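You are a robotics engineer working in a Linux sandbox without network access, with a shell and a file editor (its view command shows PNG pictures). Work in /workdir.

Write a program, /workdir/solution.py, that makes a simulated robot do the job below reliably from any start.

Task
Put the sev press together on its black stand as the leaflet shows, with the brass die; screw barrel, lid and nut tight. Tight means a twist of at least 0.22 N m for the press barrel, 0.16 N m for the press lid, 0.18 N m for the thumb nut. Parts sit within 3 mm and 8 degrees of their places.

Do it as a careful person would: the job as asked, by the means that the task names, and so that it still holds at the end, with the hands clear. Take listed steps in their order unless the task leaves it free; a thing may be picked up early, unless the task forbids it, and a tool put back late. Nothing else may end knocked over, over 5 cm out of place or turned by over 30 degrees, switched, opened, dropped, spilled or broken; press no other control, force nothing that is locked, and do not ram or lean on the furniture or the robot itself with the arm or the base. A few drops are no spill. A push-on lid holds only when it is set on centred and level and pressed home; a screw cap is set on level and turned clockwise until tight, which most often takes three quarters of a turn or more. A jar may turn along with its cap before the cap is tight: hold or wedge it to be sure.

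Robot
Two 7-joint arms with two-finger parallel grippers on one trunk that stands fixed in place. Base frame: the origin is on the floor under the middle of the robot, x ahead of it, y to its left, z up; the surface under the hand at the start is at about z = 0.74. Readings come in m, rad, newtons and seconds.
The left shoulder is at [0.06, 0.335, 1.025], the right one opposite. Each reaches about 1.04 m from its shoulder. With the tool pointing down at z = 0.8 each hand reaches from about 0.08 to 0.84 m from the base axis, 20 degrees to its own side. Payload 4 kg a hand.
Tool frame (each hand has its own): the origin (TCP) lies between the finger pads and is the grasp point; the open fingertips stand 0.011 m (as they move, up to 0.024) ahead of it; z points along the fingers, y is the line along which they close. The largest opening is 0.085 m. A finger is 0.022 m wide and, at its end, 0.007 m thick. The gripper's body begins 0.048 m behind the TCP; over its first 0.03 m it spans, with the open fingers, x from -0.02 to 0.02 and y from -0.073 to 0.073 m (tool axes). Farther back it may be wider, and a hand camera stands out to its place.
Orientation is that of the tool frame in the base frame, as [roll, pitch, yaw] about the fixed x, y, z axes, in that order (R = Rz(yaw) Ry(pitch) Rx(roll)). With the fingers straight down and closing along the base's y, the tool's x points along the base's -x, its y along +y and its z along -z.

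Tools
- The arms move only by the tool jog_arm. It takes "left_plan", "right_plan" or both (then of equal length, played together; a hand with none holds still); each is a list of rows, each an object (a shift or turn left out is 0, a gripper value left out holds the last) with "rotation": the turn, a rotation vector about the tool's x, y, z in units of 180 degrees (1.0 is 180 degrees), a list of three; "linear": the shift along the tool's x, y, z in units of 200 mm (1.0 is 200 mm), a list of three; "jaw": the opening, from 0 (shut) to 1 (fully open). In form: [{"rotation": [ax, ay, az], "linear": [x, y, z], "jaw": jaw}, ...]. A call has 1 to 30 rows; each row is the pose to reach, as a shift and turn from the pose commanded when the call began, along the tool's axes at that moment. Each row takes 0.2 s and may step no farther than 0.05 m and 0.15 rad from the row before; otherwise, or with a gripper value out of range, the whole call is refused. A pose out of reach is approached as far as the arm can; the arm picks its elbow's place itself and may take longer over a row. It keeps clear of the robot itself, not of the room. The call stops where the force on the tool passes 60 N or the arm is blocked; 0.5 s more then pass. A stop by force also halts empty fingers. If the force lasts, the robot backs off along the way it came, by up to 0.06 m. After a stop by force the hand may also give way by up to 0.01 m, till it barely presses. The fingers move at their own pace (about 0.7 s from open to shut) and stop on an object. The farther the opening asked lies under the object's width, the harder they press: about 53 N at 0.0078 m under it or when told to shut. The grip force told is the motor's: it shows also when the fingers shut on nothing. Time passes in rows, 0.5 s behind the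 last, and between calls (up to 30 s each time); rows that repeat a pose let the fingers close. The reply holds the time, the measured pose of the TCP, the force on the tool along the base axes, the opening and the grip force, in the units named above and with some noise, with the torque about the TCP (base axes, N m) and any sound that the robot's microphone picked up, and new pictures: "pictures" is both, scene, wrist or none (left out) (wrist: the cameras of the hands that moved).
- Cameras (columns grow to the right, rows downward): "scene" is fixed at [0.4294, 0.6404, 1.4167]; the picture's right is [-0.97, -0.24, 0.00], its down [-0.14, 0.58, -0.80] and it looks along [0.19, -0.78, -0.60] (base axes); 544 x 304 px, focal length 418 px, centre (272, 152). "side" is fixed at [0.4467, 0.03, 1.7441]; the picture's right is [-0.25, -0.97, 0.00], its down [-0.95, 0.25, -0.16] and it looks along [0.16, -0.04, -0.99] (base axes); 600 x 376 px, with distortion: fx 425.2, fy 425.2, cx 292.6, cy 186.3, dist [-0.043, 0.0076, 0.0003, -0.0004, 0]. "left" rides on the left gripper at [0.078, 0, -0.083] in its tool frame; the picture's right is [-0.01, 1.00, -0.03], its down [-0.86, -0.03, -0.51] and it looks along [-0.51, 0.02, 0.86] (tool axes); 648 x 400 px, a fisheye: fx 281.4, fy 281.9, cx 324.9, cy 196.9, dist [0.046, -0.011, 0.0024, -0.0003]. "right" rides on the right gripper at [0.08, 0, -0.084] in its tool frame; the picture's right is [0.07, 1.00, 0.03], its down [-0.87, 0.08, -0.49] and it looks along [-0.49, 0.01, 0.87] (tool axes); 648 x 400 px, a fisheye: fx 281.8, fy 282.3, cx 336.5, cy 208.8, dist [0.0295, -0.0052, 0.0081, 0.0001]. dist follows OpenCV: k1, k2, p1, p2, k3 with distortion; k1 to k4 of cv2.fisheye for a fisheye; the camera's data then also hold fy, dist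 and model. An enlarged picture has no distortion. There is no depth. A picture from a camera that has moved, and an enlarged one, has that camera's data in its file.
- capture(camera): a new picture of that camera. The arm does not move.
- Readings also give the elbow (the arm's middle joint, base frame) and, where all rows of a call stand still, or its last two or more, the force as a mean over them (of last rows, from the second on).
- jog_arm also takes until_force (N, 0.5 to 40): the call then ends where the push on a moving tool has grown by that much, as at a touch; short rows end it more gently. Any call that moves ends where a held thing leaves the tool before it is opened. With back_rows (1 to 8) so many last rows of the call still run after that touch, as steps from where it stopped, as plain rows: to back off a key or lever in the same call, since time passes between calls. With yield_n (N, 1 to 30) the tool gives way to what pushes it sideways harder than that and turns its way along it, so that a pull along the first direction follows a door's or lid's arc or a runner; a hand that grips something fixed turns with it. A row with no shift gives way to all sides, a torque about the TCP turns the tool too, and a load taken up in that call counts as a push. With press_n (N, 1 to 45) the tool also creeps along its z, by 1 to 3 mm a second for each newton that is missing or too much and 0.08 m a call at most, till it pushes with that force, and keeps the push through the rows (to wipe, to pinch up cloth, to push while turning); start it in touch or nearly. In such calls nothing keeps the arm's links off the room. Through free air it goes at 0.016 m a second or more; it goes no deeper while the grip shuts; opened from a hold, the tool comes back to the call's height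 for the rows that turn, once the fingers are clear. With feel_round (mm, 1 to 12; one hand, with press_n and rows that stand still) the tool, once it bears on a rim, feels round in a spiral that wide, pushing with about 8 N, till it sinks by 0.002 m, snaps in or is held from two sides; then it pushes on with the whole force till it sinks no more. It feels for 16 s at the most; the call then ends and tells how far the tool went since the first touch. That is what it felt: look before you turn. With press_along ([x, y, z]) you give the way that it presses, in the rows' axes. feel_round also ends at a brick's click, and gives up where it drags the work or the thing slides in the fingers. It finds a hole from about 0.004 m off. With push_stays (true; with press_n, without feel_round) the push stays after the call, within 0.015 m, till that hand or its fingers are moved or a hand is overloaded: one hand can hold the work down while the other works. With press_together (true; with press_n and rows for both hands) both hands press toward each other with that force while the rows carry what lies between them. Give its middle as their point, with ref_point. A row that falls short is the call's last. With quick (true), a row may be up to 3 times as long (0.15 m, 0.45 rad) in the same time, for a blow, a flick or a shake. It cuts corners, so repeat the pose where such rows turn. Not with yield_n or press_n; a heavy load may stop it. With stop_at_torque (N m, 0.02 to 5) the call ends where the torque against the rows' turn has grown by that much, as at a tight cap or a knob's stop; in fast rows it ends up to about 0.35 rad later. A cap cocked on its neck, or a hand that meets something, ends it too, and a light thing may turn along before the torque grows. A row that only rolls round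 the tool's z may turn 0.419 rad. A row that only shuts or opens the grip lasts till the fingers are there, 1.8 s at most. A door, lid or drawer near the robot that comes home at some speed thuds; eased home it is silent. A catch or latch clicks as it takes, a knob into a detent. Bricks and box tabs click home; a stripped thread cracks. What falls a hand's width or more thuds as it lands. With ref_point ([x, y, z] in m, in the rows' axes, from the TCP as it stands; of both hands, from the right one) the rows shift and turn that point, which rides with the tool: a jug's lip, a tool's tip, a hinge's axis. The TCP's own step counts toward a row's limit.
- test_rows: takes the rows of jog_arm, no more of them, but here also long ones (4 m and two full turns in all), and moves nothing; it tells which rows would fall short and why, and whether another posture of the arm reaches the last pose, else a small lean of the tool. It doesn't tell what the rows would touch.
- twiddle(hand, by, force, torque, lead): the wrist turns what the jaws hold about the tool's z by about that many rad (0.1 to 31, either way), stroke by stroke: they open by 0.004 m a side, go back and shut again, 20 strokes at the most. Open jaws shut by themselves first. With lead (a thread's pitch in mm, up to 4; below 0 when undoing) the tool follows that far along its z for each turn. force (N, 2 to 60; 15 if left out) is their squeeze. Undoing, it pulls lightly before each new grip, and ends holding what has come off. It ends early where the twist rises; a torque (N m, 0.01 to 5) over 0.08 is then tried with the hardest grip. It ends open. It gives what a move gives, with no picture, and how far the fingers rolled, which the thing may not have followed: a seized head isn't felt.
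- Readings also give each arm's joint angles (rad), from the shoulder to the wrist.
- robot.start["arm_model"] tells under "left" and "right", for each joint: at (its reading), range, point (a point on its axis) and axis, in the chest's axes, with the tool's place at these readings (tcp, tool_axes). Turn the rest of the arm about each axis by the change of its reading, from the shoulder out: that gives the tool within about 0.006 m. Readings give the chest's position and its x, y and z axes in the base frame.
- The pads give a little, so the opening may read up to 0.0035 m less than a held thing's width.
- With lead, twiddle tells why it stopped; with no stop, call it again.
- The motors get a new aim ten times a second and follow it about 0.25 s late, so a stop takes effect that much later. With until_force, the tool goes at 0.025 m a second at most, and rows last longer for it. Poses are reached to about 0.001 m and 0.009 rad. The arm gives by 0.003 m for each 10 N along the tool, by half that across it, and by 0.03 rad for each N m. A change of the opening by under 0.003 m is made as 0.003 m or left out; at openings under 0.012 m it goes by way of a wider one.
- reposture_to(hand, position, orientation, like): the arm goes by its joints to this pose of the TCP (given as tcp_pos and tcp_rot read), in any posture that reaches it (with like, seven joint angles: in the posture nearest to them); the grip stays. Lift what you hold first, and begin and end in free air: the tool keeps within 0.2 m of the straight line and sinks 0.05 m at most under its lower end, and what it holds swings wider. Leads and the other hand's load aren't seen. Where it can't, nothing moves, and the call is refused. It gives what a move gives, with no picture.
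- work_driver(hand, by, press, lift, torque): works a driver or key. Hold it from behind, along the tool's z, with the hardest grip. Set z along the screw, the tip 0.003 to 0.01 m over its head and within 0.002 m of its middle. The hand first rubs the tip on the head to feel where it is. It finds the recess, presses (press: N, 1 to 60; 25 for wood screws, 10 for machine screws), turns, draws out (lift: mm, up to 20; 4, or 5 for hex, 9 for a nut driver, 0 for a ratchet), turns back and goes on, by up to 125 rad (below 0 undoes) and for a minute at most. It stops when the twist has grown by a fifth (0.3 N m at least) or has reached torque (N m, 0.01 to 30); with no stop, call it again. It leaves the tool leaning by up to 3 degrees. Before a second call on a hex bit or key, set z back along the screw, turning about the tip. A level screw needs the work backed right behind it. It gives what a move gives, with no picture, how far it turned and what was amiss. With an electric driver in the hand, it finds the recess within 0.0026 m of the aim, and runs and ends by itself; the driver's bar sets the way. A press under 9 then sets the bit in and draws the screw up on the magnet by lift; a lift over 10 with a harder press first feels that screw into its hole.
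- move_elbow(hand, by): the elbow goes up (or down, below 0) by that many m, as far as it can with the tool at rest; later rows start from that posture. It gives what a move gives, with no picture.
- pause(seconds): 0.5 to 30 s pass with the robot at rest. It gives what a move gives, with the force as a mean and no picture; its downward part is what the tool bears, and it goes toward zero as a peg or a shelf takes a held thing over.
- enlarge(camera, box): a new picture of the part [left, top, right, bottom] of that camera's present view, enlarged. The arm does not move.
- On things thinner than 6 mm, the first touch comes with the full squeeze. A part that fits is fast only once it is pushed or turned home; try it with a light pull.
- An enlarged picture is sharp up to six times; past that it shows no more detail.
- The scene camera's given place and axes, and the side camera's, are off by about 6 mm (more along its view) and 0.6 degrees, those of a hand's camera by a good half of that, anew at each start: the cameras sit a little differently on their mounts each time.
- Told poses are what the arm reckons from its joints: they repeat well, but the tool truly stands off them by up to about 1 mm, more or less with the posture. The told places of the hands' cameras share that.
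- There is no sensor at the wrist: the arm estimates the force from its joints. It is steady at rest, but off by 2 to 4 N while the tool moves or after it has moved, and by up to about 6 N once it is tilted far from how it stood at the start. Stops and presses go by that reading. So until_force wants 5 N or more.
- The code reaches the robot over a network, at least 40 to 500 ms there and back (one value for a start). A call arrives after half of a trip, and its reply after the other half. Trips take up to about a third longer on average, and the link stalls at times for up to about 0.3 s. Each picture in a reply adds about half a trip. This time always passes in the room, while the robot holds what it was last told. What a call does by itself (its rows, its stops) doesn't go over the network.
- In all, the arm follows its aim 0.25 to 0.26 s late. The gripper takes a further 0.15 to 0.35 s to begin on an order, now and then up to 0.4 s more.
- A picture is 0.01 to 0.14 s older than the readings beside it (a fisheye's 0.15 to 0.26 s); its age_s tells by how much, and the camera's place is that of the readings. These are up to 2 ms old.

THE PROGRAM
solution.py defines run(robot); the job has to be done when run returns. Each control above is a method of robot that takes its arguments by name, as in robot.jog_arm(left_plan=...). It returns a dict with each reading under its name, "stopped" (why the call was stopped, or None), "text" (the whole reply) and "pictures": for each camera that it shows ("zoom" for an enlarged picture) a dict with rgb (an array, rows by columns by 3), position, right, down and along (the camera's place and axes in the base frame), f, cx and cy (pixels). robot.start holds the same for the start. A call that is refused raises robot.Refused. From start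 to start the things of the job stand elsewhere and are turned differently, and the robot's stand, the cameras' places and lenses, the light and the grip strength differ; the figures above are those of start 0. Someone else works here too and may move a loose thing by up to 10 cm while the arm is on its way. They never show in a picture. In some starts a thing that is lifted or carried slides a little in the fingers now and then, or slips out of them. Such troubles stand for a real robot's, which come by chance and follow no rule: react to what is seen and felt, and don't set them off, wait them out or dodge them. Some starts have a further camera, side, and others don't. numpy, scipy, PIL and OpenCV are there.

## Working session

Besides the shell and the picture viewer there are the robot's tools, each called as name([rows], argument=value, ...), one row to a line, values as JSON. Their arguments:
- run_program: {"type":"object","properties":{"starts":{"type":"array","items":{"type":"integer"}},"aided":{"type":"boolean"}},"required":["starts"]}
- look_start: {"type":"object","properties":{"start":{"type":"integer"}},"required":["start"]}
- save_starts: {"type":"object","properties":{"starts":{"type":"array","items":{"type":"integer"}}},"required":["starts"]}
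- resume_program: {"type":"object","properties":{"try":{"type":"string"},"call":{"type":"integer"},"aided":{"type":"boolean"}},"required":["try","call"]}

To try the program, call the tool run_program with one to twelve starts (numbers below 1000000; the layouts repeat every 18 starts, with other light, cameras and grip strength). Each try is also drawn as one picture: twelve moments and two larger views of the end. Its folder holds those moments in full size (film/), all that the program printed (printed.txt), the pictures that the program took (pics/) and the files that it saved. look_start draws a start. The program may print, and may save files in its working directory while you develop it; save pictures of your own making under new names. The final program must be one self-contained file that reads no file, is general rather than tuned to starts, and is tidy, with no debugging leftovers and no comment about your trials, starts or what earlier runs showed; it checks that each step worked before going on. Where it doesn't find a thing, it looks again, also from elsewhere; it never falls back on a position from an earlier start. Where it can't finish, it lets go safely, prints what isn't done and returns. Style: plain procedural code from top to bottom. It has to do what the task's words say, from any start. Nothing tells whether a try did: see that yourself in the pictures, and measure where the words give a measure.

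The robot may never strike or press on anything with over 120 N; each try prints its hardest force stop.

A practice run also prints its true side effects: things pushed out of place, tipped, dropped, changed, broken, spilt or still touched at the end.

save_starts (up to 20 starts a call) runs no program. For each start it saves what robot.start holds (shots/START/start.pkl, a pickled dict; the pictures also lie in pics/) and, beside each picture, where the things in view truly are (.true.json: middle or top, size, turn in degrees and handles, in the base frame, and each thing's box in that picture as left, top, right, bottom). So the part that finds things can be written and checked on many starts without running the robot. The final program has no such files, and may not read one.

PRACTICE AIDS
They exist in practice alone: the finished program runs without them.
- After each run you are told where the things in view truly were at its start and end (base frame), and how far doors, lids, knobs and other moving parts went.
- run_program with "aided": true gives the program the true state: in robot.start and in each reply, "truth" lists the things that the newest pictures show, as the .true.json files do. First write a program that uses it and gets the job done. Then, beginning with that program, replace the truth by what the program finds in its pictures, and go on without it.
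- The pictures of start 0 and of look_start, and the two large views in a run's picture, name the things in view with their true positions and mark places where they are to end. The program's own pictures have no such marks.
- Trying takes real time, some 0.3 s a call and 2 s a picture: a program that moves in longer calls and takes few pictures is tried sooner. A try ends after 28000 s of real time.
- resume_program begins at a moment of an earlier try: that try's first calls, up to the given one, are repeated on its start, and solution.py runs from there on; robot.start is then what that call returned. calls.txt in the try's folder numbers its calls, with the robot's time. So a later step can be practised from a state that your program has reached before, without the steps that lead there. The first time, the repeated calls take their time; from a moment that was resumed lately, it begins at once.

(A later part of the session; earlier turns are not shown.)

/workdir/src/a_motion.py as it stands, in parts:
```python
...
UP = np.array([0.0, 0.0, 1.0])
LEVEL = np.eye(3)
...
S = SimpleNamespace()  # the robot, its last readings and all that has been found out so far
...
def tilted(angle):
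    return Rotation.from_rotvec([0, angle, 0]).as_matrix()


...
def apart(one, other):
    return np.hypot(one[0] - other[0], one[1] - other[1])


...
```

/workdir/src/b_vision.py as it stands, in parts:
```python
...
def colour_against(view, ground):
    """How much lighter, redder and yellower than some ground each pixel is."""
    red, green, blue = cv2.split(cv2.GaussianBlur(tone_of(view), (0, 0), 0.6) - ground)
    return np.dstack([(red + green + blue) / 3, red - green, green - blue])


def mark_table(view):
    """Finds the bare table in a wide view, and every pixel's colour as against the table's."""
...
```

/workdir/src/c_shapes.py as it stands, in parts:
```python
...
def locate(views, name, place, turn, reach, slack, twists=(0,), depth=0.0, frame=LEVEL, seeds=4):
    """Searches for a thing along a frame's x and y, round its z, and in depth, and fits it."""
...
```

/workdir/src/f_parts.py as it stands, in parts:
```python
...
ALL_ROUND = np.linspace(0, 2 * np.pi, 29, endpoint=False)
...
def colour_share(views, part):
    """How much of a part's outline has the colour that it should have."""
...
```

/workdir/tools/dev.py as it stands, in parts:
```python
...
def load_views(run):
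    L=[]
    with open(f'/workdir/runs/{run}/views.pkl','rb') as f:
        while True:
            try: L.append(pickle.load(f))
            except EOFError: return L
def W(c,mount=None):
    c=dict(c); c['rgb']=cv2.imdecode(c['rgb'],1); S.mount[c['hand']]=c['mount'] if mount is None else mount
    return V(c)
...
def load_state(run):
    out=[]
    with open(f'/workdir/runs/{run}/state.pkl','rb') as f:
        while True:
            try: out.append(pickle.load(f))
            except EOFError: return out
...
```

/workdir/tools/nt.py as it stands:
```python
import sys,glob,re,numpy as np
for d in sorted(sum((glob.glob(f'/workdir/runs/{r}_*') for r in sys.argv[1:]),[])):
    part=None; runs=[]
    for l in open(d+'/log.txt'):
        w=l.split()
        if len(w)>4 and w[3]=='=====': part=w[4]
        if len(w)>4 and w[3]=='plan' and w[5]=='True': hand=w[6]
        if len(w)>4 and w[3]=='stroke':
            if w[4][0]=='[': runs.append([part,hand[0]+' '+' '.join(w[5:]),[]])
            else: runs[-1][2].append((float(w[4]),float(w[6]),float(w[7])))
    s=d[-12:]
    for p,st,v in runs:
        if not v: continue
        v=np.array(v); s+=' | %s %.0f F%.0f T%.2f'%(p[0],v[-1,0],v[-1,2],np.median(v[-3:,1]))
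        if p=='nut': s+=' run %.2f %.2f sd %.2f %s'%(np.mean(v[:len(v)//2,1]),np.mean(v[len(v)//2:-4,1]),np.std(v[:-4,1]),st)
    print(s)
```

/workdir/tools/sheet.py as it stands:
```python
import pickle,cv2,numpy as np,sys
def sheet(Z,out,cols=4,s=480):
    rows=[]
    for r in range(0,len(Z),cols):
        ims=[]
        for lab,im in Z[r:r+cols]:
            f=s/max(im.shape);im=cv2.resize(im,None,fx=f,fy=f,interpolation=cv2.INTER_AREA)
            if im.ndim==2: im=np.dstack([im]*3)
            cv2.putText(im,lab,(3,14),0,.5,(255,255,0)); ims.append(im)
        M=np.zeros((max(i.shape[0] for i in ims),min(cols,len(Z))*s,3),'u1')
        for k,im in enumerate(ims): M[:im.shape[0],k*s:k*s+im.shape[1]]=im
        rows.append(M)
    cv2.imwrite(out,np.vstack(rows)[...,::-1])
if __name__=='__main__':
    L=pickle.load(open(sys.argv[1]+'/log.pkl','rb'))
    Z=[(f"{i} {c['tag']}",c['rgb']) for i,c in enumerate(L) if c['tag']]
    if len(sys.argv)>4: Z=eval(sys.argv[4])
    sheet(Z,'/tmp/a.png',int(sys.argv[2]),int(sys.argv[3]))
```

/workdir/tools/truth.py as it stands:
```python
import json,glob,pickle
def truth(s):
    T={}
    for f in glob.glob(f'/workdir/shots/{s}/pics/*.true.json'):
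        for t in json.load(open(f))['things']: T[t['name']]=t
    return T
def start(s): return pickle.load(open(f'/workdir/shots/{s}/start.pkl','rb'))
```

```bash
cd /workdir && cat src/g_plan.py; cat exp/log.py
```

```text
# ---------------------------------------------------------------- choosing grips

def kind_of(width, squeeze, corner, entry, rest, home, pitch, lean, sure, guide):
    sizes = dict(width=width, squeeze=squeeze, corner=corner, entry=entry, rest=rest, home=home, pitch=pitch)
    return SimpleNamespace(**{key: value / 1000 for key, value in sizes.items()}, lean=lean, sure=sure, guide=guide)


# In the leaflet's order. In mm: the width in the grip, the squeeze, the height of the pads' lowest
# corner over the part's foot; the foot's height over the table where the part meets the press, where
# it comes to rest and where it is home; the thread's pitch. Then the best lean, the score of a fit
# that can be trusted, and the thing by which the part is aimed.
PARTS = {
    "die": kind_of(45, 3.5, 4.5, 82, 79, 79, 0, 0.3, 0.55, "neck"),
    "ring": kind_of(6, 3.5, 3, 90, 82, 82, 0, 0, 0.6, "die"),
    "barrel": kind_of(51, 8, 80, 90, 78, 71, 3, 0.45, 0.4, None),
    "plunger": kind_of(12, 7, 106, 190, 90, 90, 0, 0.55, 0.45, "barrel"),
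    "lid": kind_of(59, 6, 3, 246, 185, 178, 3, 0.55, 0.55, "stud"),
    "buffer": kind_of(25.6, 2.5, 2, 246, 196, 196, 0, 0.45, 0.58, "stud"),
    "handle": kind_of(22, 6, 2.5, 246, 215, 215, 0, 0.6, 0.55, "stud"),
    "washer": kind_of(24, 4, -5, 246, 233, 233, 0, 0.45, 0.7, "stud"),
    "nut": kind_of(28, 6, 3, 246, 242.5, 235, 1.25, 0.5, 0.57, "stud"),
}
OFF_CENTRE = {"ring": 0.0237}   # the soft ring is held by its wall
LET_FALL = {"ring": 0.005, "washer": 0.006}   # the fingers keep these from going all the way down
EITHER_WAY_UP = ("ring", "buffer", "handle", "washer", "nut")
OFF_BEARING = np.arange(-2.4, 2.41, 0.2)
HOVER = 0.03
NUDGES = [toward(2.4 * k) * (0.001 + 0.00015 * k) for k in range(9)]


def open_gap(name):
    return PARTS[name].width + (0.018 if name in ("ring", "barrel", "plunger") else 0.01)


def stands(part):
    return part.turn[2, 2] > 0.7


def lies_well(part):
    """Tells whether a part lies plainly on the table, and has not been missed there again and again."""
    return (part.stance in LOOKS[part.name][1] and part.floor == S.table and (part.name != "handle" or stands(part))
            and sum(apart(part.place, place) < 0.006 for place in S.missed) < 2)


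def pads_on(point, floor, width, heading, lean, roll=0.0):
    """The pose with the pads on a point, or as far above it as keeps them over a floor."""
    turn = axes(heading, lean, roll)
    lowest = point[2] - abs(turn[2]) @ [0.011, width / 2 + 0.016, 0.012]
    return np.r_[point - turn[:, 2] * (tip(width) - 0.012) + UP * max(floor - lowest, 0), heading, lean, roll]


def by_corners(pose):
    """Shifts a pose so that the pads' lowest corners come to what was under their middles."""
    ahead = 0.011 * np.cos(pose[4]) * np.clip(pose[4] / 0.15, -1, 1) - 0.012 * np.sin(pose[4])
    return shifted(pose, 0.8 * ahead * toward(pose[3]))


def is_thin(part):
    return part.name == "washer" and not on_rest(part)


def grasp_pose(part, *angles):
    kind = PARTS[part.name]
    if is_thin(part):
        return by_corners(pads_on(part.place, part.floor, kind.width, *angles))
    if stands(part):
        point = part.place + part.turn[:, 2] * kind.corner - axes(*angles)[:, 1] * OFF_CENTRE.get(part.name, 0)
        return pads_on(point, point[2], kind.width, *angles)
    point = part.place + part.turn[:, 2] * max(kind.corner, height_of(part.name) / 2)
    return pads_on(point, middle_of(part)[2] - part.stance[1] + 0.002, kind.width, *angles)


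def points_of(part):
    return part.place + body_points(part.name) @ part.turn.T


def hold_of(part, place, turn):
    """How a part lies in a hand, in the tool's frame, and the lean at which it stands upright."""
    axis = turn.T @ part.turn[:, 2]
    return SimpleNamespace(name=part.name, middle=turn.T @ (middle_of(part) - place), points=(points_of(part) - place) @ turn,
                           axis=axis, lean=np.arctan2(axis[0], -axis[2]), gap=open_gap(part.name))


def load_at(hold, place, turn):
    """The foot and axes of a held part."""
    own = turn @ axes(-QUARTER, hold.lean).T
    return place + turn @ hold.middle - own[:, 2] * height_of(hold.name) / 2, own


def pose_with(hold, middle, *angles):
    """The pose that brings a held part's middle to a place."""
    return np.r_[middle - axes(*angles) @ hold.middle, angles]


def upright_at(hold, foot, heading):
    return pose_with(hold, foot + UP * height_of(hold.name) / 2, heading, hold.lean, 0)


def crowding(room):
    return np.inf if room < 0.002 else 5000 * max(0.02 - room, 0) ** 2


def table_cost(hand, pose, points, floor=0.0):
    """How poor a pose close to the table is. What is no higher than a floor does not count as in the way."""
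    cost, where = strain(hand, shifted(pose, UP * HOVER)), placed(pose, points)
    if cost == np.inf or where[points[:, 2] < -0.012, 2].min() < max(S.table + 0.006, floor + 0.003):
        return np.inf
    where[:, 2] = np.maximum(where[:, 2], floor + 0.01)
    cost += sum(2 * np.exp(-6 * np.sum((pose - other)[3:] ** 2)) for other in S.tried if apart(pose, other) < 0.015)
    cost += 30 * max(0.17 - apart(pose, rest_pose(OTHER[hand])), 0)
    return cost + crowding(room_at(where)) + abs(pose[1] - S.shoulder[hand][1])


def grasps(part):
    """All ways to take a part from where it lies, as (cost, hand, pose)."""
    points, twist, found = hand_points(open_gap(part.name)), twist_of(part.turn), []
    for hand in HANDS:
        headings, rolls = bearing(hand, part.place) + OFF_BEARING, [0]
        if part.name == "handle":
            headings = [twist - QUARTER, twist + QUARTER]
        elif abs(part.turn[2, 2]) < 0.7:
            headings, rolls = [twist, twist + np.pi], [0, -0.25, 0.25, -0.5, 0.5] if part.name == "barrel" else [0]
        elif on_rest(part):
            headings = headings[abs(np.sin(headings - twist)) < 0.45]
        for heading in headings:
            for lean in np.arange(-0.8, 1.06, 0.1):
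                for roll in rolls:
                    pose = grasp_pose(part, outward(hand, part.place, heading), lean, roll)
                    cost = table_cost(hand, pose, points) + 2 * abs(roll)
                    if part.name == "washer":
                        cost += 2 * np.sin(heading - twist) ** 2 if on_rest(part) else 6 * abs(lean - 0.6)
                    found += [(cost, hand, pose)] * int(cost < np.inf)
    return sorted(found, key=lambda grasp: grasp[0])


def ends_on_press(hand, hold):
    """Poses with a held part over the press, as (cost, pose)."""
    kind, points = PARTS[hold.name], hand_points(open_gap(hold.name))
    if not (abs(hold.lean) < 1.7 if hold.name == "barrel" else -0.01 < hold.lean < 0.8):
        return []
    ends = []
    for heading in bearing(hand, S.stand) + OFF_BEARING:
        high, low = (upright_at(hold, S.axis[hand] + UP * height, heading) for height in (kind.entry + HOVER, kind.rest))
        cost = max(strain(hand, high), strain(hand, low)) + (1.5 if kind.lean else 8) * abs(abs(hold.lean) - kind.lean)
        if hold.name == "handle":
            cost += strain(hand, swung(low, S.axis[hand], -SIDE[hand] * 1.8))
        if cost < np.inf:
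            ends.append((cost + crowding(clearance(low, points[points[:, 2] < -0.07])), high))
    return ends


def ends_on_table(hand, hold):
    """Poses with a held part on a free spot of the table, as nearly in its usual stance as may be, as (cost, pose)."""
    handy = np.linalg.norm(GRID[..., :2] - [S.stand[0] - 0.2, SIDE[hand] * 0.12], axis=2)
    spot = GRID.reshape(-1, 3)[np.argmax(np.minimum(S.room[..., 0], 0.12) - 0.25 * handy - (S.heights > 0))]
    points, usual, on_side = hand_points(hold.gap), LOOKS[hold.name][1][0][0], LOOKS[hold.name][1][-1][0]
    leans = np.r_[-0.8:1.25:0.2, np.clip(wrap(hold.lean + np.array([usual, -usual, on_side, -on_side])), -0.8, 1.1)]
    choices, ends = [], []
    for lean, roll in product(np.unique(leans.round(3)), (0, 1, -1) if abs(hold.axis[1]) > 0.7 else [0]):
        up = axes(0, lean, roll)[2]
        upright, bottom = up @ hold.axis, (hold.points @ up).min()
        tilt = np.arccos(np.clip(abs(upright) if hold.name in EITHER_WAY_UP else upright, -1, 1))
        height = up @ hold.middle - min(bottom, (points[points[:, 2] > -0.07] @ up).min() - 0.007)
        amiss = abs(tilt - usual)
        if amiss > {"plunger": 0.2, "lid": 0.9}.get(hold.name, np.pi):   # it would topple, so it is laid on its side first
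            amiss = 1 + abs(tilt - on_side)
        choices.append((amiss + 0.01 * abs(lean) + 30 * height * abs(roll), height, lean, roll))
    for amiss, height, lean, roll in sorted(choices)[:5]:
        for heading in bearing(hand, spot) + OFF_BEARING[::2]:
            pose = pose_with(hold, spot + UP * (S.table + height), heading, lean, roll)
            ends.append((6 * amiss + table_cost(hand, pose, points) + bool(usual) * abs(np.cos(heading)), pose))
    return ends


def two_best(ends):
    """The cheapest of some ends, and the cheapest with quite another heading."""
    ends = sorted((end for end in ends if end[0] < np.inf), key=lambda end: end[0])
    return ends[:1] + [end for end in ends if abs(end[1][3] - ends[0][1][3]) > 0.7][:1]


def can_pass(hand, start, onward, points):
    """Tells whether an arm can go to a pose and on along a way, from where it is or else from its rest."""
    def passes():
        there = route(hand, pose_of(hand), start, points)
        return can_follow(hand, there) and can_follow(hand, there + onward)

    park(OTHER[hand])
    if not at_rest(hand):
        if passes():
            return True
        park(hand, afresh=True)
    return passes()


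def plan(part, onto_press):
    """The best way to take a part and bring it onto the press or to a free spot: hand, grasp and end pose."""
    map_room(S.built, part)
    options, ends, failed = [], {}, []
    for cost, hand, pose in grasps(part):
        hold = hold_of(part, pose[:3], axes(*pose[3:]))
        key = hand, round(hold.lean, 1) if abs(hold.axis[1]) < 0.7 else np.sign(hold.axis[1])
        if key not in ends:
            ends[key] = two_best((ends_on_press if onto_press else ends_on_table)(hand, hold))
        options += [(cost + more, hand, pose, hold, end) for more, end in ends[key]]
    points = hand_points(open_gap(part.name))
    for cost, hand, pose, hold, end in sorted(options, key=lambda option: option[0]):
        key = np.r_[SIDE[hand], pose[3:], end[3]]
        if len(failed) < 30 and all(abs(key - other).max() > 0.23 for other in failed):
            onward = route(hand, pose, end, np.vstack([points, hold.points]))
            room = min(clearance(passed, points) for passed in onward)
            note("plan", part.name, onto_press, hand, cost, pose, end, room)
            if room >= 0.002 and can_pass(hand, pose, onward, points):
                return hand, pose, end
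            failed.append(key)
    return None


def rough_grasps(part):
    """Ways to pinch a part just as it lies, coming along the fingers' own line, as (cost, hand, start, pose, width)."""
    middle, axis, body, found = middle_of(part), part.turn[:, 2], points_of(part), []
    floor = max(part.floor, body[:, 2].min())
    by_wall = part.name in OFF_CENTRE and stands(part)
    lengthwise = part.turn[:, 1] if part.name == "handle" else axis
    places = [(0, twist_of(part.turn) + swing, 0) for swing in np.arange(24) * np.pi / 12]
    if np.ptp(body @ (lengthwise * [1, 1, 0])) > 0.09:
        headings = np.arctan2(lengthwise[1], lengthwise[0]) + np.array([0, np.pi])
        places = product((0, -0.025, 0.025, -0.045, 0.045), headings, (0, -0.3, 0.3, -0.6, 0.6))
    map_room(S.built, part, hollow=True)
    for (offset, heading, roll), hand in product(places, HANDS):
        point, across = middle + offset * lengthwise, axes(heading, 0, roll)[:, 1]
        width = np.ptp(body[abs((body - point) @ lengthwise) < 0.025] @ across)
        by_faces = abs(across @ axis) > 0.7
        lowest = middle[2] + 0.001 if by_faces and not roll else floor + 0.001   # held high, it can be tipped off its edge
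        if by_wall:
            inward = across - axis * (across @ axis)
            point, width = middle - OFF_CENTRE[part.name] * inward / np.linalg.norm(inward), 0.012
            lowest = max(point[2] - 0.006, floor + 0.001)
        points = hand_points(width + 0.012)
        for lean in np.arange(-0.6, 1.25, 0.2) if width < 0.07 else []:
            pose = pads_on(point, lowest, width, outward(hand, point, heading), lean, roll)
            pose, cost = (by_corners(pose), 4 * abs(lean - 0.6)) if is_thin(part) else (pose, 0.3 * abs(lean - 0.1))
            if by_wall:
                cost = 4 * abs(lean) + 400 * (lowest - point[2])
            way = [shifted(pose, -axes(*pose[3:])[:, 2] * back) for back in (0.09, 0.06, 0.04, 0.02, 0)]
            cost += max(table_cost(hand, passed, points, floor) for passed in way)
            cost += 30 * width + 20 * abs(offset) + (8 if part.name == "handle" else 2) * abs(roll) + 4 * min(abs(across @ axis), 0.3)
            found += [(cost, hand, way[0], pose, width)] * int(cost < np.inf)
    map_room(S.built)
    return sorted(found, key=lambda grasp: grasp[0])


import pickle,time,traceback,os
_T0=time.time(); _N=[0,0]; _TRUTH={}; _ELB=[0,-99]; _STK=[]
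_NM={'fine sev die':'die','sealing ring':'ring','press barrel':'barrel','press plunger':'plunger','press lid':'lid','rubber buffer':'buffer','press handle':'handle','steel washer':'washer','thumb nut':'nut'}
def _f(x):
    if isinstance(x,np.ndarray): return '['+' '.join('%.4g'%round(float(v),4 if abs(x).max()<1.2 else 2) for v in x.ravel())+']'
    if isinstance(x,(float,np.floating)): return '%.4g'%round(float(x),4)
    return str(x)
def note(*a):
    if a[0]=='stroke' and len(a)>3: _STK[:]=a; return
    if a[0]=='twist': a=_STK[:3]+[a[1]]+_STK[4:]
    if str(a[0])=='test' and 'every row' in a[1]: return
    with open('log.txt','a') as f: f.write('c%d v%d t%d '%(_N[0],_N[1]-1,S.read['t'])+' '.join(map(_f,a))+'\n')
_call,_make_view,_run,_fit_part=call,make_view,run,fit_part
def call(name,**k):
    b={h:S.read[h+'_joint angles'] for h in HANDS}
    r=_call(name,**k); _N[0]+=1
    if name in('jog_arm','move_elbow','test_rows'):
        with open('moves.pkl','ab') as f: pickle.dump((_N[0],name,k,b,dict(S.aim),{x:r[x] for x in r if x not in('pictures','truth','arm_model')}),f)
    if 'truth' in r:
        _TRUTH.clear(); _TRUTH.update({_NM[t['name']]:t for t in r['truth'] or [] if t['name'] in _NM})
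    if name in('jog_arm','reposture_to'):
        extra=[l[:110] for l in r['text'].split('\n') if l and not l.startswith(('left_','right_','chest','t:','left joints','right joints','stops so far','hardest')) and 'as much as was asked' not in l and 'torque grew' not in l and 'pics/' not in l and 'picture' not in l[:12]]
        if extra: note('   >>',extra)
        if S.axis and S.middle-r['right_elbow'][1]>.52 and _N[0]>_ELB[1]+40: note('   ELBOW',S.middle-r['right_elbow'][1],r['right_elbow']); _ELB[1]=_N[0]
    return r
def make_view(hand,picture,held_at,gap):
    c=dict(picture); c['rgb']=cv2.imencode('.png',np.asarray(picture['rgb']),[cv2.IMWRITE_PNG_COMPRESSION,1])[1]
    c.update(hand=hand,tool=held_at,gap=gap,mount=S.mount[hand],call=_N[0],tag=[f.name for f in traceback.extract_stack()[-6:-1]],truth=dict(_TRUTH),built=list(S.built),hold=S.holds.get(hand),axis=dict(S.axis))
    with open('views.pkl','ab') as f: pickle.dump(c,f)
    _N[1]+=1
    n=list(PARTS)[min(len(S.built),8)]
    if n in _TRUTH and 'survey' not in c['tag'] and S.axis:
        t=(n,_TRUTH[n]['centre'],_TRUTH[n]['tilt'],_TRUTH[n]['yaw'])
        if t!=_ELB[0]: note('   true',*t)
        _ELB[0]=t
    return _make_view(hand,picture,held_at,gap)
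def debug_look(hand,text):
    note('  dbg',text); close_view(hand,tool(hand)[0]+tool(hand)[1][:,2]*0.02,0.045)
def fit_part(name,d):
    note('=====',name,'real',round(time.time()-_T0),'cpu',round(time.process_time()))
    with open('state.pkl','ab') as f: pickle.dump((name,_N[0],{k:v for k,v in vars(S).items() if k in('shoulder','aim','mount','axis','built','decoys','table_tone','handle','table','stand','long_side','middle','fitted','chest','arms','walls','nut')}),f)
    if name==globals().get('_UNTIL'): raise Lost('dev end')
    _fit_part(name,d)
def run(robot):
    try: _run(robot)
    except Exception: print(traceback.format_exc()[-900:]); note('CRASH',traceback.format_exc())
    note('end real',round(time.time()-_T0),'cpu',round(time.process_time()))
_call2=call
def call(name,**k):
    if time.time()-_T0>globals().get('_LIMIT',8000): raise RuntimeError('dev time limit')
    return _call2(name,**k)
```

```bash
cd /workdir && cat /tmp/t42.py; echo ------; cat /tmp/t43.py; echo ------; cat tools/dev.py; cat tools/sum.sh; df -h /workdir | tail -1; du -sh runs
```

```text
exec(open('/workdir/tools/dev.py').read())
ims=[]; C=[]
for run in [f'040_start{s}' for s in (130,126,127,118,111,125,123)]+['039_start123','039_start120','039_start121','039_start122','039_start124','039_start128']:
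    L=load_views(run); st=load_state(run)[0][2]; k=0
    for i in range(len(L)-1):
        c,d=L[i],L[i+1]
        if 'on_press' in c['tag'] and 'on_press' in d['tag'] and len(c['built']) in (1,) and 'ring' in c['truth'] and (not C or C[-1][:2]!=(run,i-1)):
            C.append((run,i,[c,d],st)); k+=1
            if k<=2 and run[:3]=='040':
                im=cv2.resize(pic(W(c)),(300,300)); t=c['truth']['ring']
                cv2.putText(im,f"{run[-3:]} v{i} tilt {t['tilt']}",(3,14),0,.5,(255,255,0),1); ims.append(im)
pickle.dump(C,open('/tmp/ringcases.pkl','wb')); print(len(C))
while len(ims)%5: ims.append(ims[0]*0)
cv2.imwrite('/tmp/o.png',np.vstack([np.hstack(ims[i:i+5]) for i in range(0,len(ims),5)])[...,::-1])
------
exec(open('/workdir/tools/dev.py').read())
C=pickle.load(open('/tmp/ringcases.pkl','rb'))
seen={}
for run,i,cs,st in C:
    seen[run]=seen.get(run,0)+1
    if seen[run]>4 and seen[run]%5: continue
    vs=[W(c) for c in cs]; axis=st['axis'][cs[0]['hand']]; t=cs[0]['truth']['ring']; t0=time.time()
    flat=max((locate(vs,'ring',axis+UP*h,LEVEL,.005,[.003,.003,.003,.05,.05,.03]) for h in (.082,.085,.088,.09)),key=lambda f:f.score)
    fits=[locate(vs,'ring',axis+UP*.085,tilted(a),.017,[.003,.003,.003,.1,.1,.05],ALL_ROUND) for a in (.3,.47,.64)]
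    b=max(fits,key=lambda f:f.score)
    print(run[-3:],i,t['tilt'],'flat %.2f'%flat.score,np.array([f.score for f in fits]),'%.0f'%np.degrees(np.arccos(b.turn[2,2])),((middle_of(b)-t['centre'])*1e3).round(1),'%.0fs'%(time.time()-t0))
------
import sys,pickle,glob,time; sys.path.insert(0,'/workdir/tools')
from truth import *
from sheet import sheet
for f in sorted(glob.glob('/workdir/src/[a-y]_*.py')): exec(compile(open(f).read(),f,'exec'))
np.set_printoptions(precision=2,suppress=True,linewidth=200)
S.mount={h:np.zeros(6) for h in HANDS}
S.shoulder={h:np.array([.06,SIDE[h]*.33,1.025]) for h in HANDS}
def colimg(c): return np.clip(128*np.exp(np.dstack([c[...,0]+(2*c[...,1]+c[...,2])/3,c[...,0]+(c[...,2]-c[...,1])/3,c[...,0]-(c[...,1]+2*c[...,2])/3])),0,255).astype('u1')
def V(c): return make_view(c.get('hand') or c['cam'],c,c['tool'],c.get('gap',.085))
def draw(v,name,place,turn,im=None,col=(0,255,0)):
    im=(v.rgb**.7*5.3).clip(0,255).astype('u1') if im is None else im
    for q in outline_in(v,name,place,turn)[1]: cv2.circle(im,tuple(np.round(q*16).astype(int).tolist()),20,col,-1,cv2.LINE_AA,4)
    return im
I3=np.eye(3)
def note(*a): pass
NM={'fine sev die':'die','sealing ring':'ring','press barrel':'barrel','press plunger':'plunger','press lid':'lid','rubber buffer':'buffer','press handle':'handle','steel washer':'washer','thumb nut':'nut'}
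MN={v:k for k,v in NM.items()}
def load_survey(s):
    D=pickle.load(open('/workdir/tools/cal.pkl','rb'))
    L=pickle.load(open(glob.glob(f'/workdir/runs/01[89]_start{s}/log.pkl')[0],'rb'))
    S.table=truth(s)['press lid']['foot_top_z'][0]
    for h in HANDS: S.mount[h]=D[s,h][0] if (s,h) in D else np.zeros(6)
    vs=[V(c) for c in L if c.get('tag','survey')=='survey'][:8]
    for v in vs: mark_table(v)
    try: C=pickle.load(open('/tmp/stands2.pkl','rb'))
    except Exception: C={}
    if s not in C: C[s]=find_stand(vs); pickle.dump(C,open('/tmp/stands2.pkl','wb'))
    S.stand,S.long_side=C[s]; S.handle=S.long_side; S.heights=carve(vs)
    return vs
ALL=list(range(18))+[20,21,22,23]
def load_views(run):
    L=[]
    with open(f'/workdir/runs/{run}/views.pkl','rb') as f:
        while True:
            try: L.append(pickle.load(f))
            except EOFError: return L
def W(c,mount=None):
    c=dict(c); c['rgb']=cv2.imdecode(c['rgb'],1); S.mount[c['hand']]=c['mount'] if mount is None else mount
    return V(c)
def pic(v): return (v.rgb**.7*5.3).clip(0,255).astype('u1')
S.decoys={n:[] for n in PARTS}; S.tried=[]; S.holds={}; S.lying={}; S.built=[]
def load_state(run):
    out=[]
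    with open(f'/workdir/runs/{run}/state.pkl','rb') as f:
        while True:
            try: out.append(pickle.load(f))
            except EOFError: return out
def surveys(run):
    L=load_views(run); ST=load_state(run); i=0
    while i<len(L):
        if 'survey' in L[i]['tag'] and 'find' in L[i]['tag']:
            st=[s for s in ST if s[1]<=L[i]['call']] or ST[:1]
            tr=next((c['truth'] for c in L[i:i+9] if c['truth']),{})
            yield i,st[-1],L[i:i+8],tr
            i+=8
        else: i+=1
def use_survey(st,cs):
    vars(S).update(st[2]); S.decoys={n:[] for n in PARTS}; S.built=cs[0]['built']
    vs=[W(c) for c in cs]
    for v in vs: mark_table(v)
    blank_blocks(vs,blocks_over(S.table)); S.heights=carve(vs); return vs
S.table_tone={}
S.walls=np.array([-.6,.8])
_s0=pickle.load(open('/workdir/shots/2/start.pkl','rb')); S.arms,S.chest=_s0['arm_model'],np.array(_s0['chest position'])
S.mishaps=0
S.missed=[]; S.hemmed=[]
#!/bin/bash
for d in /workdir/runs/$1_*; do echo "## $(basename $d) $(tail -1 $d/log.txt)"; grep -E "TROUBLE|CRASH|SHORT|ELBOW|>>|hemmed \['|down [a-z]+ [1-9]|test " $d/log.txt | cut -c1-150 | head -${2:-14}; done
/dev/vda        252G   15G   67G  18% /
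13G	runs
```

```bash
cd /workdir && cat > /tmp/t44.py <<'EOF'
exec(open('/workdir/tools/dev.py').read())
runs=sys.argv[1:]
for run in runs:
    L=load_views(run); st=load_state(run)[0][2]; last=-5; k=0
    S.table_tone=st['table_tone']
    for i in range(len(L)-1):
        c,d=L[i],L[i+1]
        if 'on_press' in c['tag'] and 'on_press' in d['tag'] and len(c['built'])==1 and last!=i-1 and 'fetch' not in c['tag'][-4:-2] and '<genexpr>' not in c['tag']:
            last=i; k+=1
            if k>7: break
            vs=[W(c),W(d)]; axis=st['axis'][c['hand']]; t=c['truth'].get('ring')
            for v in vs: v.colour,v.bare=colour_against(v,S.table_tone[v.hand]),0
            sl=[.003,.003,.003,.05,.05,.03]
            flat=max((locate(vs,'ring',axis+UP*h,LEVEL,.005,sl) for h in (.082,.085,.088,.09)),key=lambda f:f.score)
            b=max([locate(vs,'ring',axis+UP*.085,tilted(a),.017,sl,ALL_ROUND) for a in (.35,.5,.65)],key=lambda f:f.score)
            state='absent' if not t or apart(t['centre'],axis)>.03 or t['centre'][2]<axis[2]+.07 else 'tilt %d'%t['tilt']
            print(run[-3:],i,'%-8s'%state,'flat %.2f col %.2f | tilted %.2f col %.2f deg %.0f'%(flat.score,colour_share(vs,flat),b.score,colour_share(vs,b),np.degrees(np.arccos(b.turn[2,2]))),flush=True)
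EOF
(python /tmp/t44.py 041_start125 041_start130 041_start126 039_start120 039_start121 > /tmp/a.txt 2>&1 &) ; timeout 500 python /tmp/t44.py 041_start127 041_start118 040_start125 039_start122 039_start124 > /tmp/b.txt 2>&1; sleep 20; cat /tmp/a.txt /tmp/b.txt
```

```text
125 59 tilt 39  flat 0.43 col 0.51 | tilted 0.55 col 0.90 deg 39
125 61 tilt 39  flat 0.43 col 0.50 | tilted 0.56 col 0.88 deg 39
125 63 tilt 39  flat 0.54 col 0.40 | tilted 0.53 col 0.79 deg 38
125 65 tilt 38  flat 0.47 col 0.35 | tilted 0.72 col 0.90 deg 39
125 67 absent   flat 0.40 col 0.03 | tilted 0.42 col 0.05 deg 18
125 69 absent   flat 0.41 col 0.02 | tilted 0.45 col 0.04 deg 30
125 85 absent   flat 0.41 col 0.02 | tilted 0.41 col 0.04 deg 21
130 59 tilt 38  flat 0.42 col 0.60 | tilted 0.70 col 0.92 deg 38
130 61 absent   flat 0.48 col 0.22 | tilted 0.50 col 0.30 deg 36
130 63 absent   flat 0.48 col 0.23 | tilted 0.51 col 0.31 deg 35
130 79 tilt 14  flat 0.64 col 0.87 | tilted 0.63 col 0.86 deg 21
130 81 tilt 0   flat 0.88 col 0.93 | tilted 0.71 col 0.86 deg 16
126 59 tilt 38  flat 0.59 col 0.56 | tilted 0.89 col 0.99 deg 38
126 61 absent   flat 0.49 col 0.14 | tilted 0.49 col 0.07 deg 35
126 63 absent   flat 0.48 col 0.14 | tilted 0.49 col 0.10 deg 28
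126 79 tilt 38  flat 0.58 col 0.54 | tilted 0.86 col 0.97 deg 38
126 81 absent   flat 0.42 col 0.04 | tilted 0.42 col 0.06 deg 29
126 83 absent   flat 0.42 col 0.01 | tilted 0.43 col 0.05 deg 21
126 102 absent   flat 0.50 col 0.14 | tilted 0.52 col 0.12 deg 37
120 62 tilt 0   flat 0.72 col 0.86 | tilted 0.54 col 0.81 deg 27
121 62 tilt 0   flat 0.87 col 0.91 | tilted 0.69 col 0.84 deg 17
127 59 tilt 39  flat 0.51 col 0.57 | tilted 0.80 col 0.96 deg 39
127 61 absent   flat 0.58 col 0.09 | tilted 0.56 col 0.17 deg 20
127 63 absent   flat 0.59 col 0.19 | tilted 0.59 col 0.17 deg 21
127 79 tilt 38  flat 0.47 col 0.58 | tilted 0.73 col 0.91 deg 38
127 81 absent   flat 0.44 col 0.09 | tilted 0.48 col 0.18 deg 21
127 83 absent   flat 0.45 col 0.14 | tilted 0.48 col 0.20 deg 20
127 102 tilt 0   flat 0.88 col 0.93 | tilted 0.68 col 0.85 deg 18
118 59 tilt 37  flat 0.57 col 0.53 | tilted 0.82 col 1.00 deg 37
118 61 absent   flat 0.50 col 0.14 | tilted 0.53 col 0.14 deg 29
118 63 absent   flat 0.51 col 0.11 | tilted 0.53 col 0.12 deg 29
118 78 absent   flat 0.44 col 0.08 | tilted 0.48 col 0.12 deg 21
118 80 absent   flat 0.44 col 0.07 | tilted 0.48 col 0.08 deg 28
118 96 tilt 166 flat 0.70 col 0.91 | tilted 0.82 col 0.99 deg 17
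118 98 absent   flat 0.48 col 0.20 | tilted 0.51 col 0.17 deg 28
125 59 tilt 22  flat 0.47 col 0.57 | tilted 0.53 col 0.85 deg 17
125 61 tilt 20  flat 0.49 col 0.62 | tilted 0.59 col 0.90 deg 17
125 63 tilt 20  flat 0.61 col 0.47 | tilted 0.80 col 0.97 deg 19
125 97 tilt 38  flat 0.49 col 0.48 | tilted 0.69 col 0.91 deg 39
125 99 tilt 38  flat 0.49 col 0.33 | tilted 0.67 col 0.91 deg 39
122 74 tilt 0   flat 0.91 col 0.90 | tilted 0.68 col 0.76 deg 27
124 62 tilt 0   flat 0.87 col 0.89 | tilted 0.65 col 0.78 deg 20
```

```bash
cd /workdir && cat > /tmp/t45.py <<'EOF'
exec(open('/workdir/tools/dev.py').read())
import os
out=[]
for p in sorted(glob.glob('/workdir/runs/'+sys.argv[1]+'_start*')):
    run=os.path.basename(p)
    try: st=load_state(run)[0][2]; S.table_tone=st['table_tone']
    except Exception: continue
    L=[]
    with open(p+'/views.pkl','rb') as f:
        try:
            while True:
                c=pickle.load(f)
                if len(c['built'])>1: break
                if 'on_press' in c['tag'] and len(c['built'])==1 and 'set_on' in c['tag']: L.append(c)
        except Exception: pass
    if len(L)<2: continue
    c,d=L[-2:]; vs=[W(c),W(d)]; axis=st['axis'][c['hand']]; t=c['truth'].get('ring')
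    for v in vs: v.colour,v.bare=colour_against(v,S.table_tone[v.hand]),0
    flat=max((locate(vs,'ring',axis+UP*h,LEVEL,.005,[.003,.003,.003,.05,.05,.03]) for h in (.082,.085)),key=lambda f:f.score)
    out.append('%s:%.2f/%.2f'%(run[9:],flat.score,colour_share(vs,flat)))
print(' '.join(out))
EOF
(python /tmp/t45.py '03[0-5]' > /tmp/a.txt 2>&1 &) ; timeout 500 python /tmp/t45.py '03[6-9]' > /tmp/b.txt 2>&1; sleep 15; cat /tmp/a.txt /tmp/b.txt; cat tools/ed.py
```

```text
Traceback (most recent call last):
  File "/tmp/t45.py", line 1, in <module>
    exec(open('/workdir/tools/dev.py').read())
    ~~~~^^^^^^^^^^^^^^^^^^^^^^^^^^^^^^^^^^^^^^
  File "<string>", line 4, in <module>
  File "/workdir/src/a_motion.py", line 8, in <module>
    from scipy import ndimage
  File "/workdir/tools/nt.py", line 10, in <module>
    else: runs[-1][2].append((float(w[4]),float(w[6]),float(w[7])))
                                          ~~~~~^^^^^^
ValueError: could not convert string to float: '[-2.4,'
numpy/_core/fromnumeric.py:3860: RuntimeWarning: Mean of empty slice.
  return _methods._mean(a, axis=axis, dtype=dtype,
numpy/_core/_methods.py:144: RuntimeWarning: invalid value encountered in scalar divide
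  ret = ret.dtype.type(ret / rcount)
numpy/_core/_methods.py:222: RuntimeWarning: Degrees of freedom <= 0 for slice
  ret = _var(a, axis=axis, dtype=dtype, out=out, ddof=ddof,
numpy/_core/_methods.py:180: RuntimeWarning: invalid value encountered in divide
  arrmean = um.true_divide(arrmean, div, out=arrmean,
numpy/_core/_methods.py:214: RuntimeWarning: invalid value encountered in scalar divide
  ret = ret.dtype.type(ret / rcount)
036_start100
036_start101 | b 20 F35 T0.55 | l 20 F34 T0.69
036_start102 | b 20 F33 T0.80 | l 20 F35 T0.64
036_start103 | b 20 F37 T0.88 | l 20 F36 T1.19 | n 60 F21 T0.00 run 0.00 0.09 sd 0.12 r 1.6 0.2 0.65] | n 9 F34 T0.23 run 0.32 nan sd 0.00 r 0.01 -1.79 0.65]
036_start104 | b 28 F85 T0.69 | l 20 F34 T0.69 | n 38 F41 T0.01 run 0.01 0.04 sd 0.05 l -0.17 -1.57 0.65] | n 9 F29 T0.29 run 0.25 nan sd 0.00 l 1.84 0.04 0.65]
036_start105 | b 24 F30 T0.27 | l 20 F30 T0.22 | n 43 F30 T-0.09 run 0.02 0.03 sd 0.06 r 1.68 0.28 0.5] | n 6 F30 T0.32 run 0.26 nan sd nan r 1.68 0.08 0.65]
036_start106 | b 24 F74 T-0.04
036_start107 | b 24 F29 T0.52 | l 20 F28 T0.99
036_start108
036_start109 | b 22 F26 T0.32 | l 20 F26 T0.30 | n 61 F26 T0.20 run 0.01 0.13 sd 0.11 l -0.23 -1.83 0.5] | n 20 F26 T0.28 run 0.15 0.18 sd 0.08 l -0.03 -1.83 0.65]
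037_start110 | b 20 F33 T0.66 | l 20 F33 T0.83 | n 51 F84 T0.31 run 0.01 0.09 sd 0.07 l -0.06 -1.66 0.65]
037_start111 | b 20 F22 T0.41 | l 20 F23 T0.38 | n 43 F23 T0.25 run 0.03 0.02 sd 0.09 l -0.3 -1.7 0.5]
037_start112 | b 24 F47 T0.52 | l 20 F53 T1.21 | n 43 F42 T0.47 run 0.06 0.12 sd 0.10 l -0.2 -2 0.5]
037_start113 | b 22 F22 T0.45 | l 20 F22 T1.05 | n 41 F22 T0.68 run 0.04 0.06 sd 0.08 r 1.47 0.27 0.5]
037_start114 | b 24 F34 T0.39 | l 18 F34 T0.63 | n 41 F33 T0.45 run 0.04 0.04 sd 0.07 r 1.54 0.14 0.65]
037_start115 | b 20 F34 T0.93 | l 20 F41 T1.09 | n 49 F34 T0.17 run 0.03 0.06 sd 0.06 r 1.92 0.12 0.65] | n 5 F40 T0.57 run 0.82 nan sd nan r 1.92 0.12 0.65]
037_start116 | b 22 F32 T0.52 | l 20 F32 T0.62 | n 41 F32 T0.30 run 0.03 0.03 sd 0.03 r 1.27 0.27 0.65]
037_start117 | b 20 F33 T1.25 | l 20 F34 T1.80 | n 42 F34 T0.91 run 0.07 0.04 sd 0.06 l -0.23 -1.83 0.5]
037_start118 | b 38 F20 T0.30 | l 24 F20 T0.27 | n 59 F20 T0.16 run 0.03 0.09 sd 0.09 r 1.35 0.15 0.65]
037_start119 | b 22 F30 T0.74 | l 20 F31 T1.00 | n 61 F45 T-0.04 run 0.03 -0.00 sd 0.05 l 0.04 -1.76 0.65] | n 60 F45 T0.05 run 0.02 -0.00 sd 0.05 l 1.4 0.2 0.65] | n 61 F46 T0.07 run 0.00 -0.01 sd 0.05 l 0.04 -1.76 0.65] | n 60 F42 T0.06 run 0.01 -0.00 sd 0.03 l 1.4 0.2 0.65] | n 61 F47 T0.04 run 0.01 0.01 sd 0.06 l 0.04 -1.76 0.65] | n 60 F47 T0.04 run 0.01 0.01 sd 0.03 l 1.4 0.2 0.65] | n 61 F46 T0.03 run 0.02 -0.01 sd 0.06 l 0.04 -1.76 0.65] | n 60 F42 T0.00 run 0.02 0.02 sd 0.04 l 1.6 0.2 0.65] | n 61 F48 T0.01 run 0.01 -0.01 sd 0.06 l 0.04 -1.76 0.65] | n 60 F45 T0.01 run -0.00 0.02 sd 0.04 l 1.6 0.2 0.65] | n 61 F45 T-0.08 run 0.01 0.02 sd 0.06 l 0.04 -1.76 0.65] | n 60 F52 T0.07 run -0.00 0.00 sd 0.03 l 1.4 0.2 0.65] | n 61 F44 T0.08 run 0.03 0.01 sd 0.05 l 0.04 -1.76 0.65] | n 59 F52 T0.09 run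 -0.00 0.01 sd 0.04 l 1.4 0.2 0.65]
038_start113
038_start115
038_start118
039_start120 | b 20 F37 T1.73 | l 20 F37 T1.43 | n 42 F36 T0.59 run 0.09 0.04 sd 0.13 r 1.65 0.25 0.65]
039_start121 | b 20 F35 T0.76 | l 20 F34 T0.67 | n 43 F33 T0.34 run -0.00 0.02 sd 0.05 r 1.6 0.2 0.65]
039_start122 | b 20 F36 T0.63 | l 20 F33 T1.34 | n 42 F39 T0.31 run 0.02 0.02 sd 0.02 l -0.16 -1.56 0.65]
039_start123 | b 20 F41 T0.91 | l 20 F29 T0.95 | n 50 F27 T0.44 run 0.01 0.12 sd 0.17 l -0.12 -1.72 0.65]
039_start124 | b 20 F32 T1.58 | l 20 F37 T1.78 | n 43 F34 T0.78 run 0.03 0.02 sd 0.06 r 1.8 0.2 0.65]
039_start125 | b 24 F32 T0.34 | l 20 F32 T0.39 | n 42 F31 T0.38 run 0.01 0.02 sd 0.02 r 1.46 0.26 0.65]
039_start126
039_start127
039_start128 | b 20 F35 T0.86 | l 20 F39 T0.61 | n 43 F35 T0.44 run 0.02 0.02 sd 0.06 l -0.06 -1.66 0.65]
039_start129 | b 20 F32 T0.38 | l 20 F38 T0.59 | n 46 F34 T0.32 run -0.03 0.03 sd 0.08 l -0.1 -1.7 0.65]
039_start130 | b 22 F32 T0.41 | l 20 F32 T0.89 | n 60 F32 T-0.01 run -0.02 0.09 sd 0.11 l -0.19 -2.19 0.5] | n 29 F31 T0.36 run 0.15 0.19 sd 0.07 l -0.19 -1.99 0.5]
039_start131 | b 22 F34 T0.29 | l 20 F34 T0.31 | n 42 F32 T0.39 run 0.04 0.01 sd 0.05 r 1.47 0.27 0.5]
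120:0.72/0.86 121:0.87/0.91 122:0.91/0.90 123:0.83/0.91 124:0.87/0.89 125:0.70/0.86 128:0.84/0.88 129:0.88/0.90 130:0.80/0.93 131:0.83/0.93
import re
def sub(f,a,b):
    f='/workdir/src/'+[x for x in __import__('os').listdir('/workdir/src') if x.startswith(f+'_')][0] if len(f)==1 else f
    s=open(f).read(); assert s.count(a)==1,(f,s.count(a),a); open(f,'w').write(s.replace(a,b))
def setdef(name,text):
    import glob
    for f in glob.glob('/workdir/src/*.py'):
        s=open(f).read()
        m=re.search(r'^def '+name+r'\(.*?(?=\n\n\n|\n*\Z)',s,re.S|re.M)
        if m:
            t=text.strip('\n')
            if t: s=s[:m.start()]+t+s[m.end():]
            else: s=s[:m.start()].rstrip('\n')+s[m.end():]
            open(f,'w').write(s); return
    raise KeyError(name)
```

```bash
cd /workdir && mv tools/nt.py tools/twists.py; rm -rf tools/__pycache__; sed -i "s/try: st=load_state(run)\[0\]\[2\]; S.table_tone=st\['table_tone'\]/try: st=load_state(run)[0][2]; S.table_tone=st.get('table_tone',{})/; s/^                if len(c\['built'\])>1: break/                if c['hand'] not in S.table_tone and 'survey' in c['tag']: mark_table(W(c))\n                if len(c['built'])>1: break/" /tmp/t45.py; (python /tmp/t45.py '03[0-5]' > /tmp/a.txt 2>&1 &) ; timeout 500 python /tmp/t45.py '03[6-7]' > /tmp/b.txt 2>&1; sleep 15; tail -5 /tmp/a.txt /tmp/b.txt
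```

```text
tail: option used in invalid context -- 5
```

```bash
sleep 10; tail -n 5 /tmp/a.txt; tail -n 5 /tmp/b.txt
```

```text
0:0.76/0.91 14:0.79/0.87 2:0.80/0.86 3:0.91/0.93 4:0.90/0.89 1:0.78/0.92 12:0.72/0.88 14:0.80/0.89 2:0.79/0.88 3:0.89/0.89 5:0.79/0.86 10:0.85/0.91 11:0.83/0.91 13:0.80/0.86 15:0.92/0.92 16:0.81/0.88 6:0.76/0.87 7:0.81/0.90 8:0.90/0.85 9:0.80/0.90
```

```bash
cd /workdir && timeout 500 python /tmp/t45.py '03[67]' 2>&1 | tail -n 3; ls runs | grep -E "^03[67]" | head -30; ls runs/037_start110
```

```text
036_start100
036_start101
036_start102
036_start103
036_start104
036_start105
036_start106
036_start107
036_start108
036_start109
037_start110
037_start111
037_start112
037_start113
037_start114
037_start115
037_start116
037_start117
037_start118
037_start119
calls.txt
film
film.png
log.txt
moves.pkl
pics
printed.txt
solution.py
state.pkl
views.pkl
```

```bash
cd /workdir && python - <<'EOF'
import glob,re,collections
D=collections.defaultdict(list)
for f in sorted(glob.glob('runs/03[3-9]_*/log.txt')+glob.glob('runs/04*/log.txt')):
    for l in open(f):
        m=re.search(r'on press (\w+) ([\d.e-]+) ',l)
        if m: D[m[1]].append(float(m[2]))
import numpy as np
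for k,v in D.items():
    h=np.histogram(v,np.arange(0,1.01,.05))[0]
    print('%-8s'%k,' '.join('%3d'%x for x in h))
print('        ',' '.join('%3d'%x for x in range(0,100,5)))
EOF
```

```text
die        0   0   0   0   0   0   0   2   9  13   6   2   4   3  42  21  21   2   0   0
ring       0   0   0   0   0   0   0   4  26  73  36  13  15   1   7   8  20  20   3   0
barrel     0   0   0   0   0   0   6   6   3   0   0   0   0   0   1   3  19  37  16   0
plunger    0   0  11  26   1   0   0   0   0   1   2   4   8  15  10   3   3   0   0   0
lid        0   0   0   0   0   8   4   0   0   0   0   0   0   0   0  19  50   5   0   0
buffer     0   0   0   0   0   3   9   0   0   0   0   0   1   7  11  31   2   0   0   0
handle     0   0   0   0  22   1   0   0   0   0   0   0   0   0   2  20  19   2   0   0
washer     0   0   0   0   0   6   2   0   0   0   0   0   1   2  15  17   8   0   0   0
nut        0   0   0   0   0   5   2   5   0   0   1  13  10  29  25   7   1   0   0   0
           0   5  10  15  20  25  30  35  40  45  50  55  60  65  70  75  80  85  90  95
```

```bash
cd /workdir && cat > /tmp/t46.py <<'EOF'
exec(open('/workdir/tools/dev.py').read())
import os,re
A=[];P=[]
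for p in sorted(glob.glob('/workdir/runs/'+sys.argv[1]+'_start*')):
    run=os.path.basename(p)
    try: st=load_state(run)[0][2]; S.table_tone=st.get('table_tone',{})
    except Exception: continue
    want={}
    for l in open(p+'/log.txt'):
        m=re.search(r' v(\d+) t\d+ on press die ([\d.e-]+) \[(.*?)\]',l)
        if m: want[int(m[1])]=(float(m[2]),np.array(m[3].split(),float)/1000)
    if not want: continue
    with open(p+'/views.pkl','rb') as f:
        prev=None
        for i in range(max(want)+1):
            try: c=pickle.load(f)
            except Exception: break
            if c['hand'] not in S.table_tone and 'survey' in c['tag']: mark_table(W(c))
            if i in want:
                vs=[W(prev),W(c)]; axis=st['axis'][c['hand']]; t=c['truth'].get('die')
                for v in vs: v.colour,v.bare=colour_against(v,S.table_tone[v.hand]),0
                fit=SimpleNamespace(name='die',place=axis+want[i][1],turn=LEVEL)
                absent=not t or apart(t['centre'],axis)>.03 or t['centre'][2]<axis[2]+.07
                (A if absent else P).append('%.2f/%.2f'%(want[i][0],colour_share(vs,fit)))
            prev=c
print('absent',' '.join(sorted(A))); print('present',' '.join(sorted(P)))
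EOF
(python /tmp/t46.py '03[3-7]' > /tmp/a.txt 2>&1 &) ; timeout 500 python /tmp/t46.py '0[34][0189]' > /tmp/b.txt 2>&1; sleep 40; tail -n 5 /tmp/a.txt; tail -n 5 /tmp/b.txt
```

```text
absent 0.35/0.93 0.35/0.98 0.42/0.91 0.43/0.94 0.43/0.97 0.44/0.98 0.44/1.00 0.45/0.95 0.46/0.97 0.46/0.97 0.46/0.99 0.47/0.99 0.47/0.99 0.49/0.97 0.49/0.97 0.49/0.98 0.49/0.98 0.49/0.99 0.50/0.96 0.50/0.96 0.50/0.97 0.50/0.99 0.52/0.99 0.53/0.99 0.54/0.93 0.54/0.98
present 0.58/1.00 0.59/1.00 0.62/1.00 0.64/1.00 0.70/1.00 0.71/1.00 0.71/1.00 0.71/1.00 0.71/1.00 0.71/1.00 0.72/0.98 0.72/1.00 0.72/1.00 0.72/1.00 0.72/1.00 0.72/1.00 0.72/1.00 0.73/1.00 0.73/1.00 0.73/1.00 0.73/1.00 0.73/1.00 0.73/1.00 0.73/1.00 0.73/1.00 0.73/1.00 0.73/1.00 0.73/1.00 0.73/1.00 0.73/1.00 0.73/1.00 0.74/1.00 0.74/1.00 0.75/1.00 0.75/1.00 0.75/1.00 0.76/1.00 0.78/1.00 0.78/1.00 0.78/1.00 0.78/1.00 0.79/1.00 0.79/1.00 0.79/1.00 0.79/1.00 0.79/1.00 0.79/1.00 0.80/1.00 0.80/1.00 0.80/1.00 0.81/1.00 0.81/1.00 0.82/1.00 0.82/1.00 0.83/0.98 0.83/1.00 0.87/1.00
absent 0.42/0.98 0.43/0.95 0.43/0.97 0.44/0.97 0.74/1.00
present 0.61/1.00 0.62/1.00 0.68/1.00 0.69/1.00 0.71/1.00 0.71/1.00 0.71/1.00 0.71/1.00 0.72/1.00 0.73/1.00 0.73/1.00 0.73/1.00 0.74/1.00 0.74/1.00 0.75/0.98 0.75/1.00 0.75/1.00 0.75/1.00 0.75/1.00 0.76/1.00 0.76/1.00 0.76/1.00 0.77/1.00 0.77/1.00 0.77/1.00 0.78/0.99 0.81/0.95 0.81/0.95 0.81/0.95 0.81/1.00 0.81/1.00 0.82/1.00 0.82/1.00 0.82/1.00 0.83/1.00 0.83/1.00 0.83/1.00 0.84/1.00 0.84/1.00 0.85/0.98 0.85/1.00 0.87/0.95
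```

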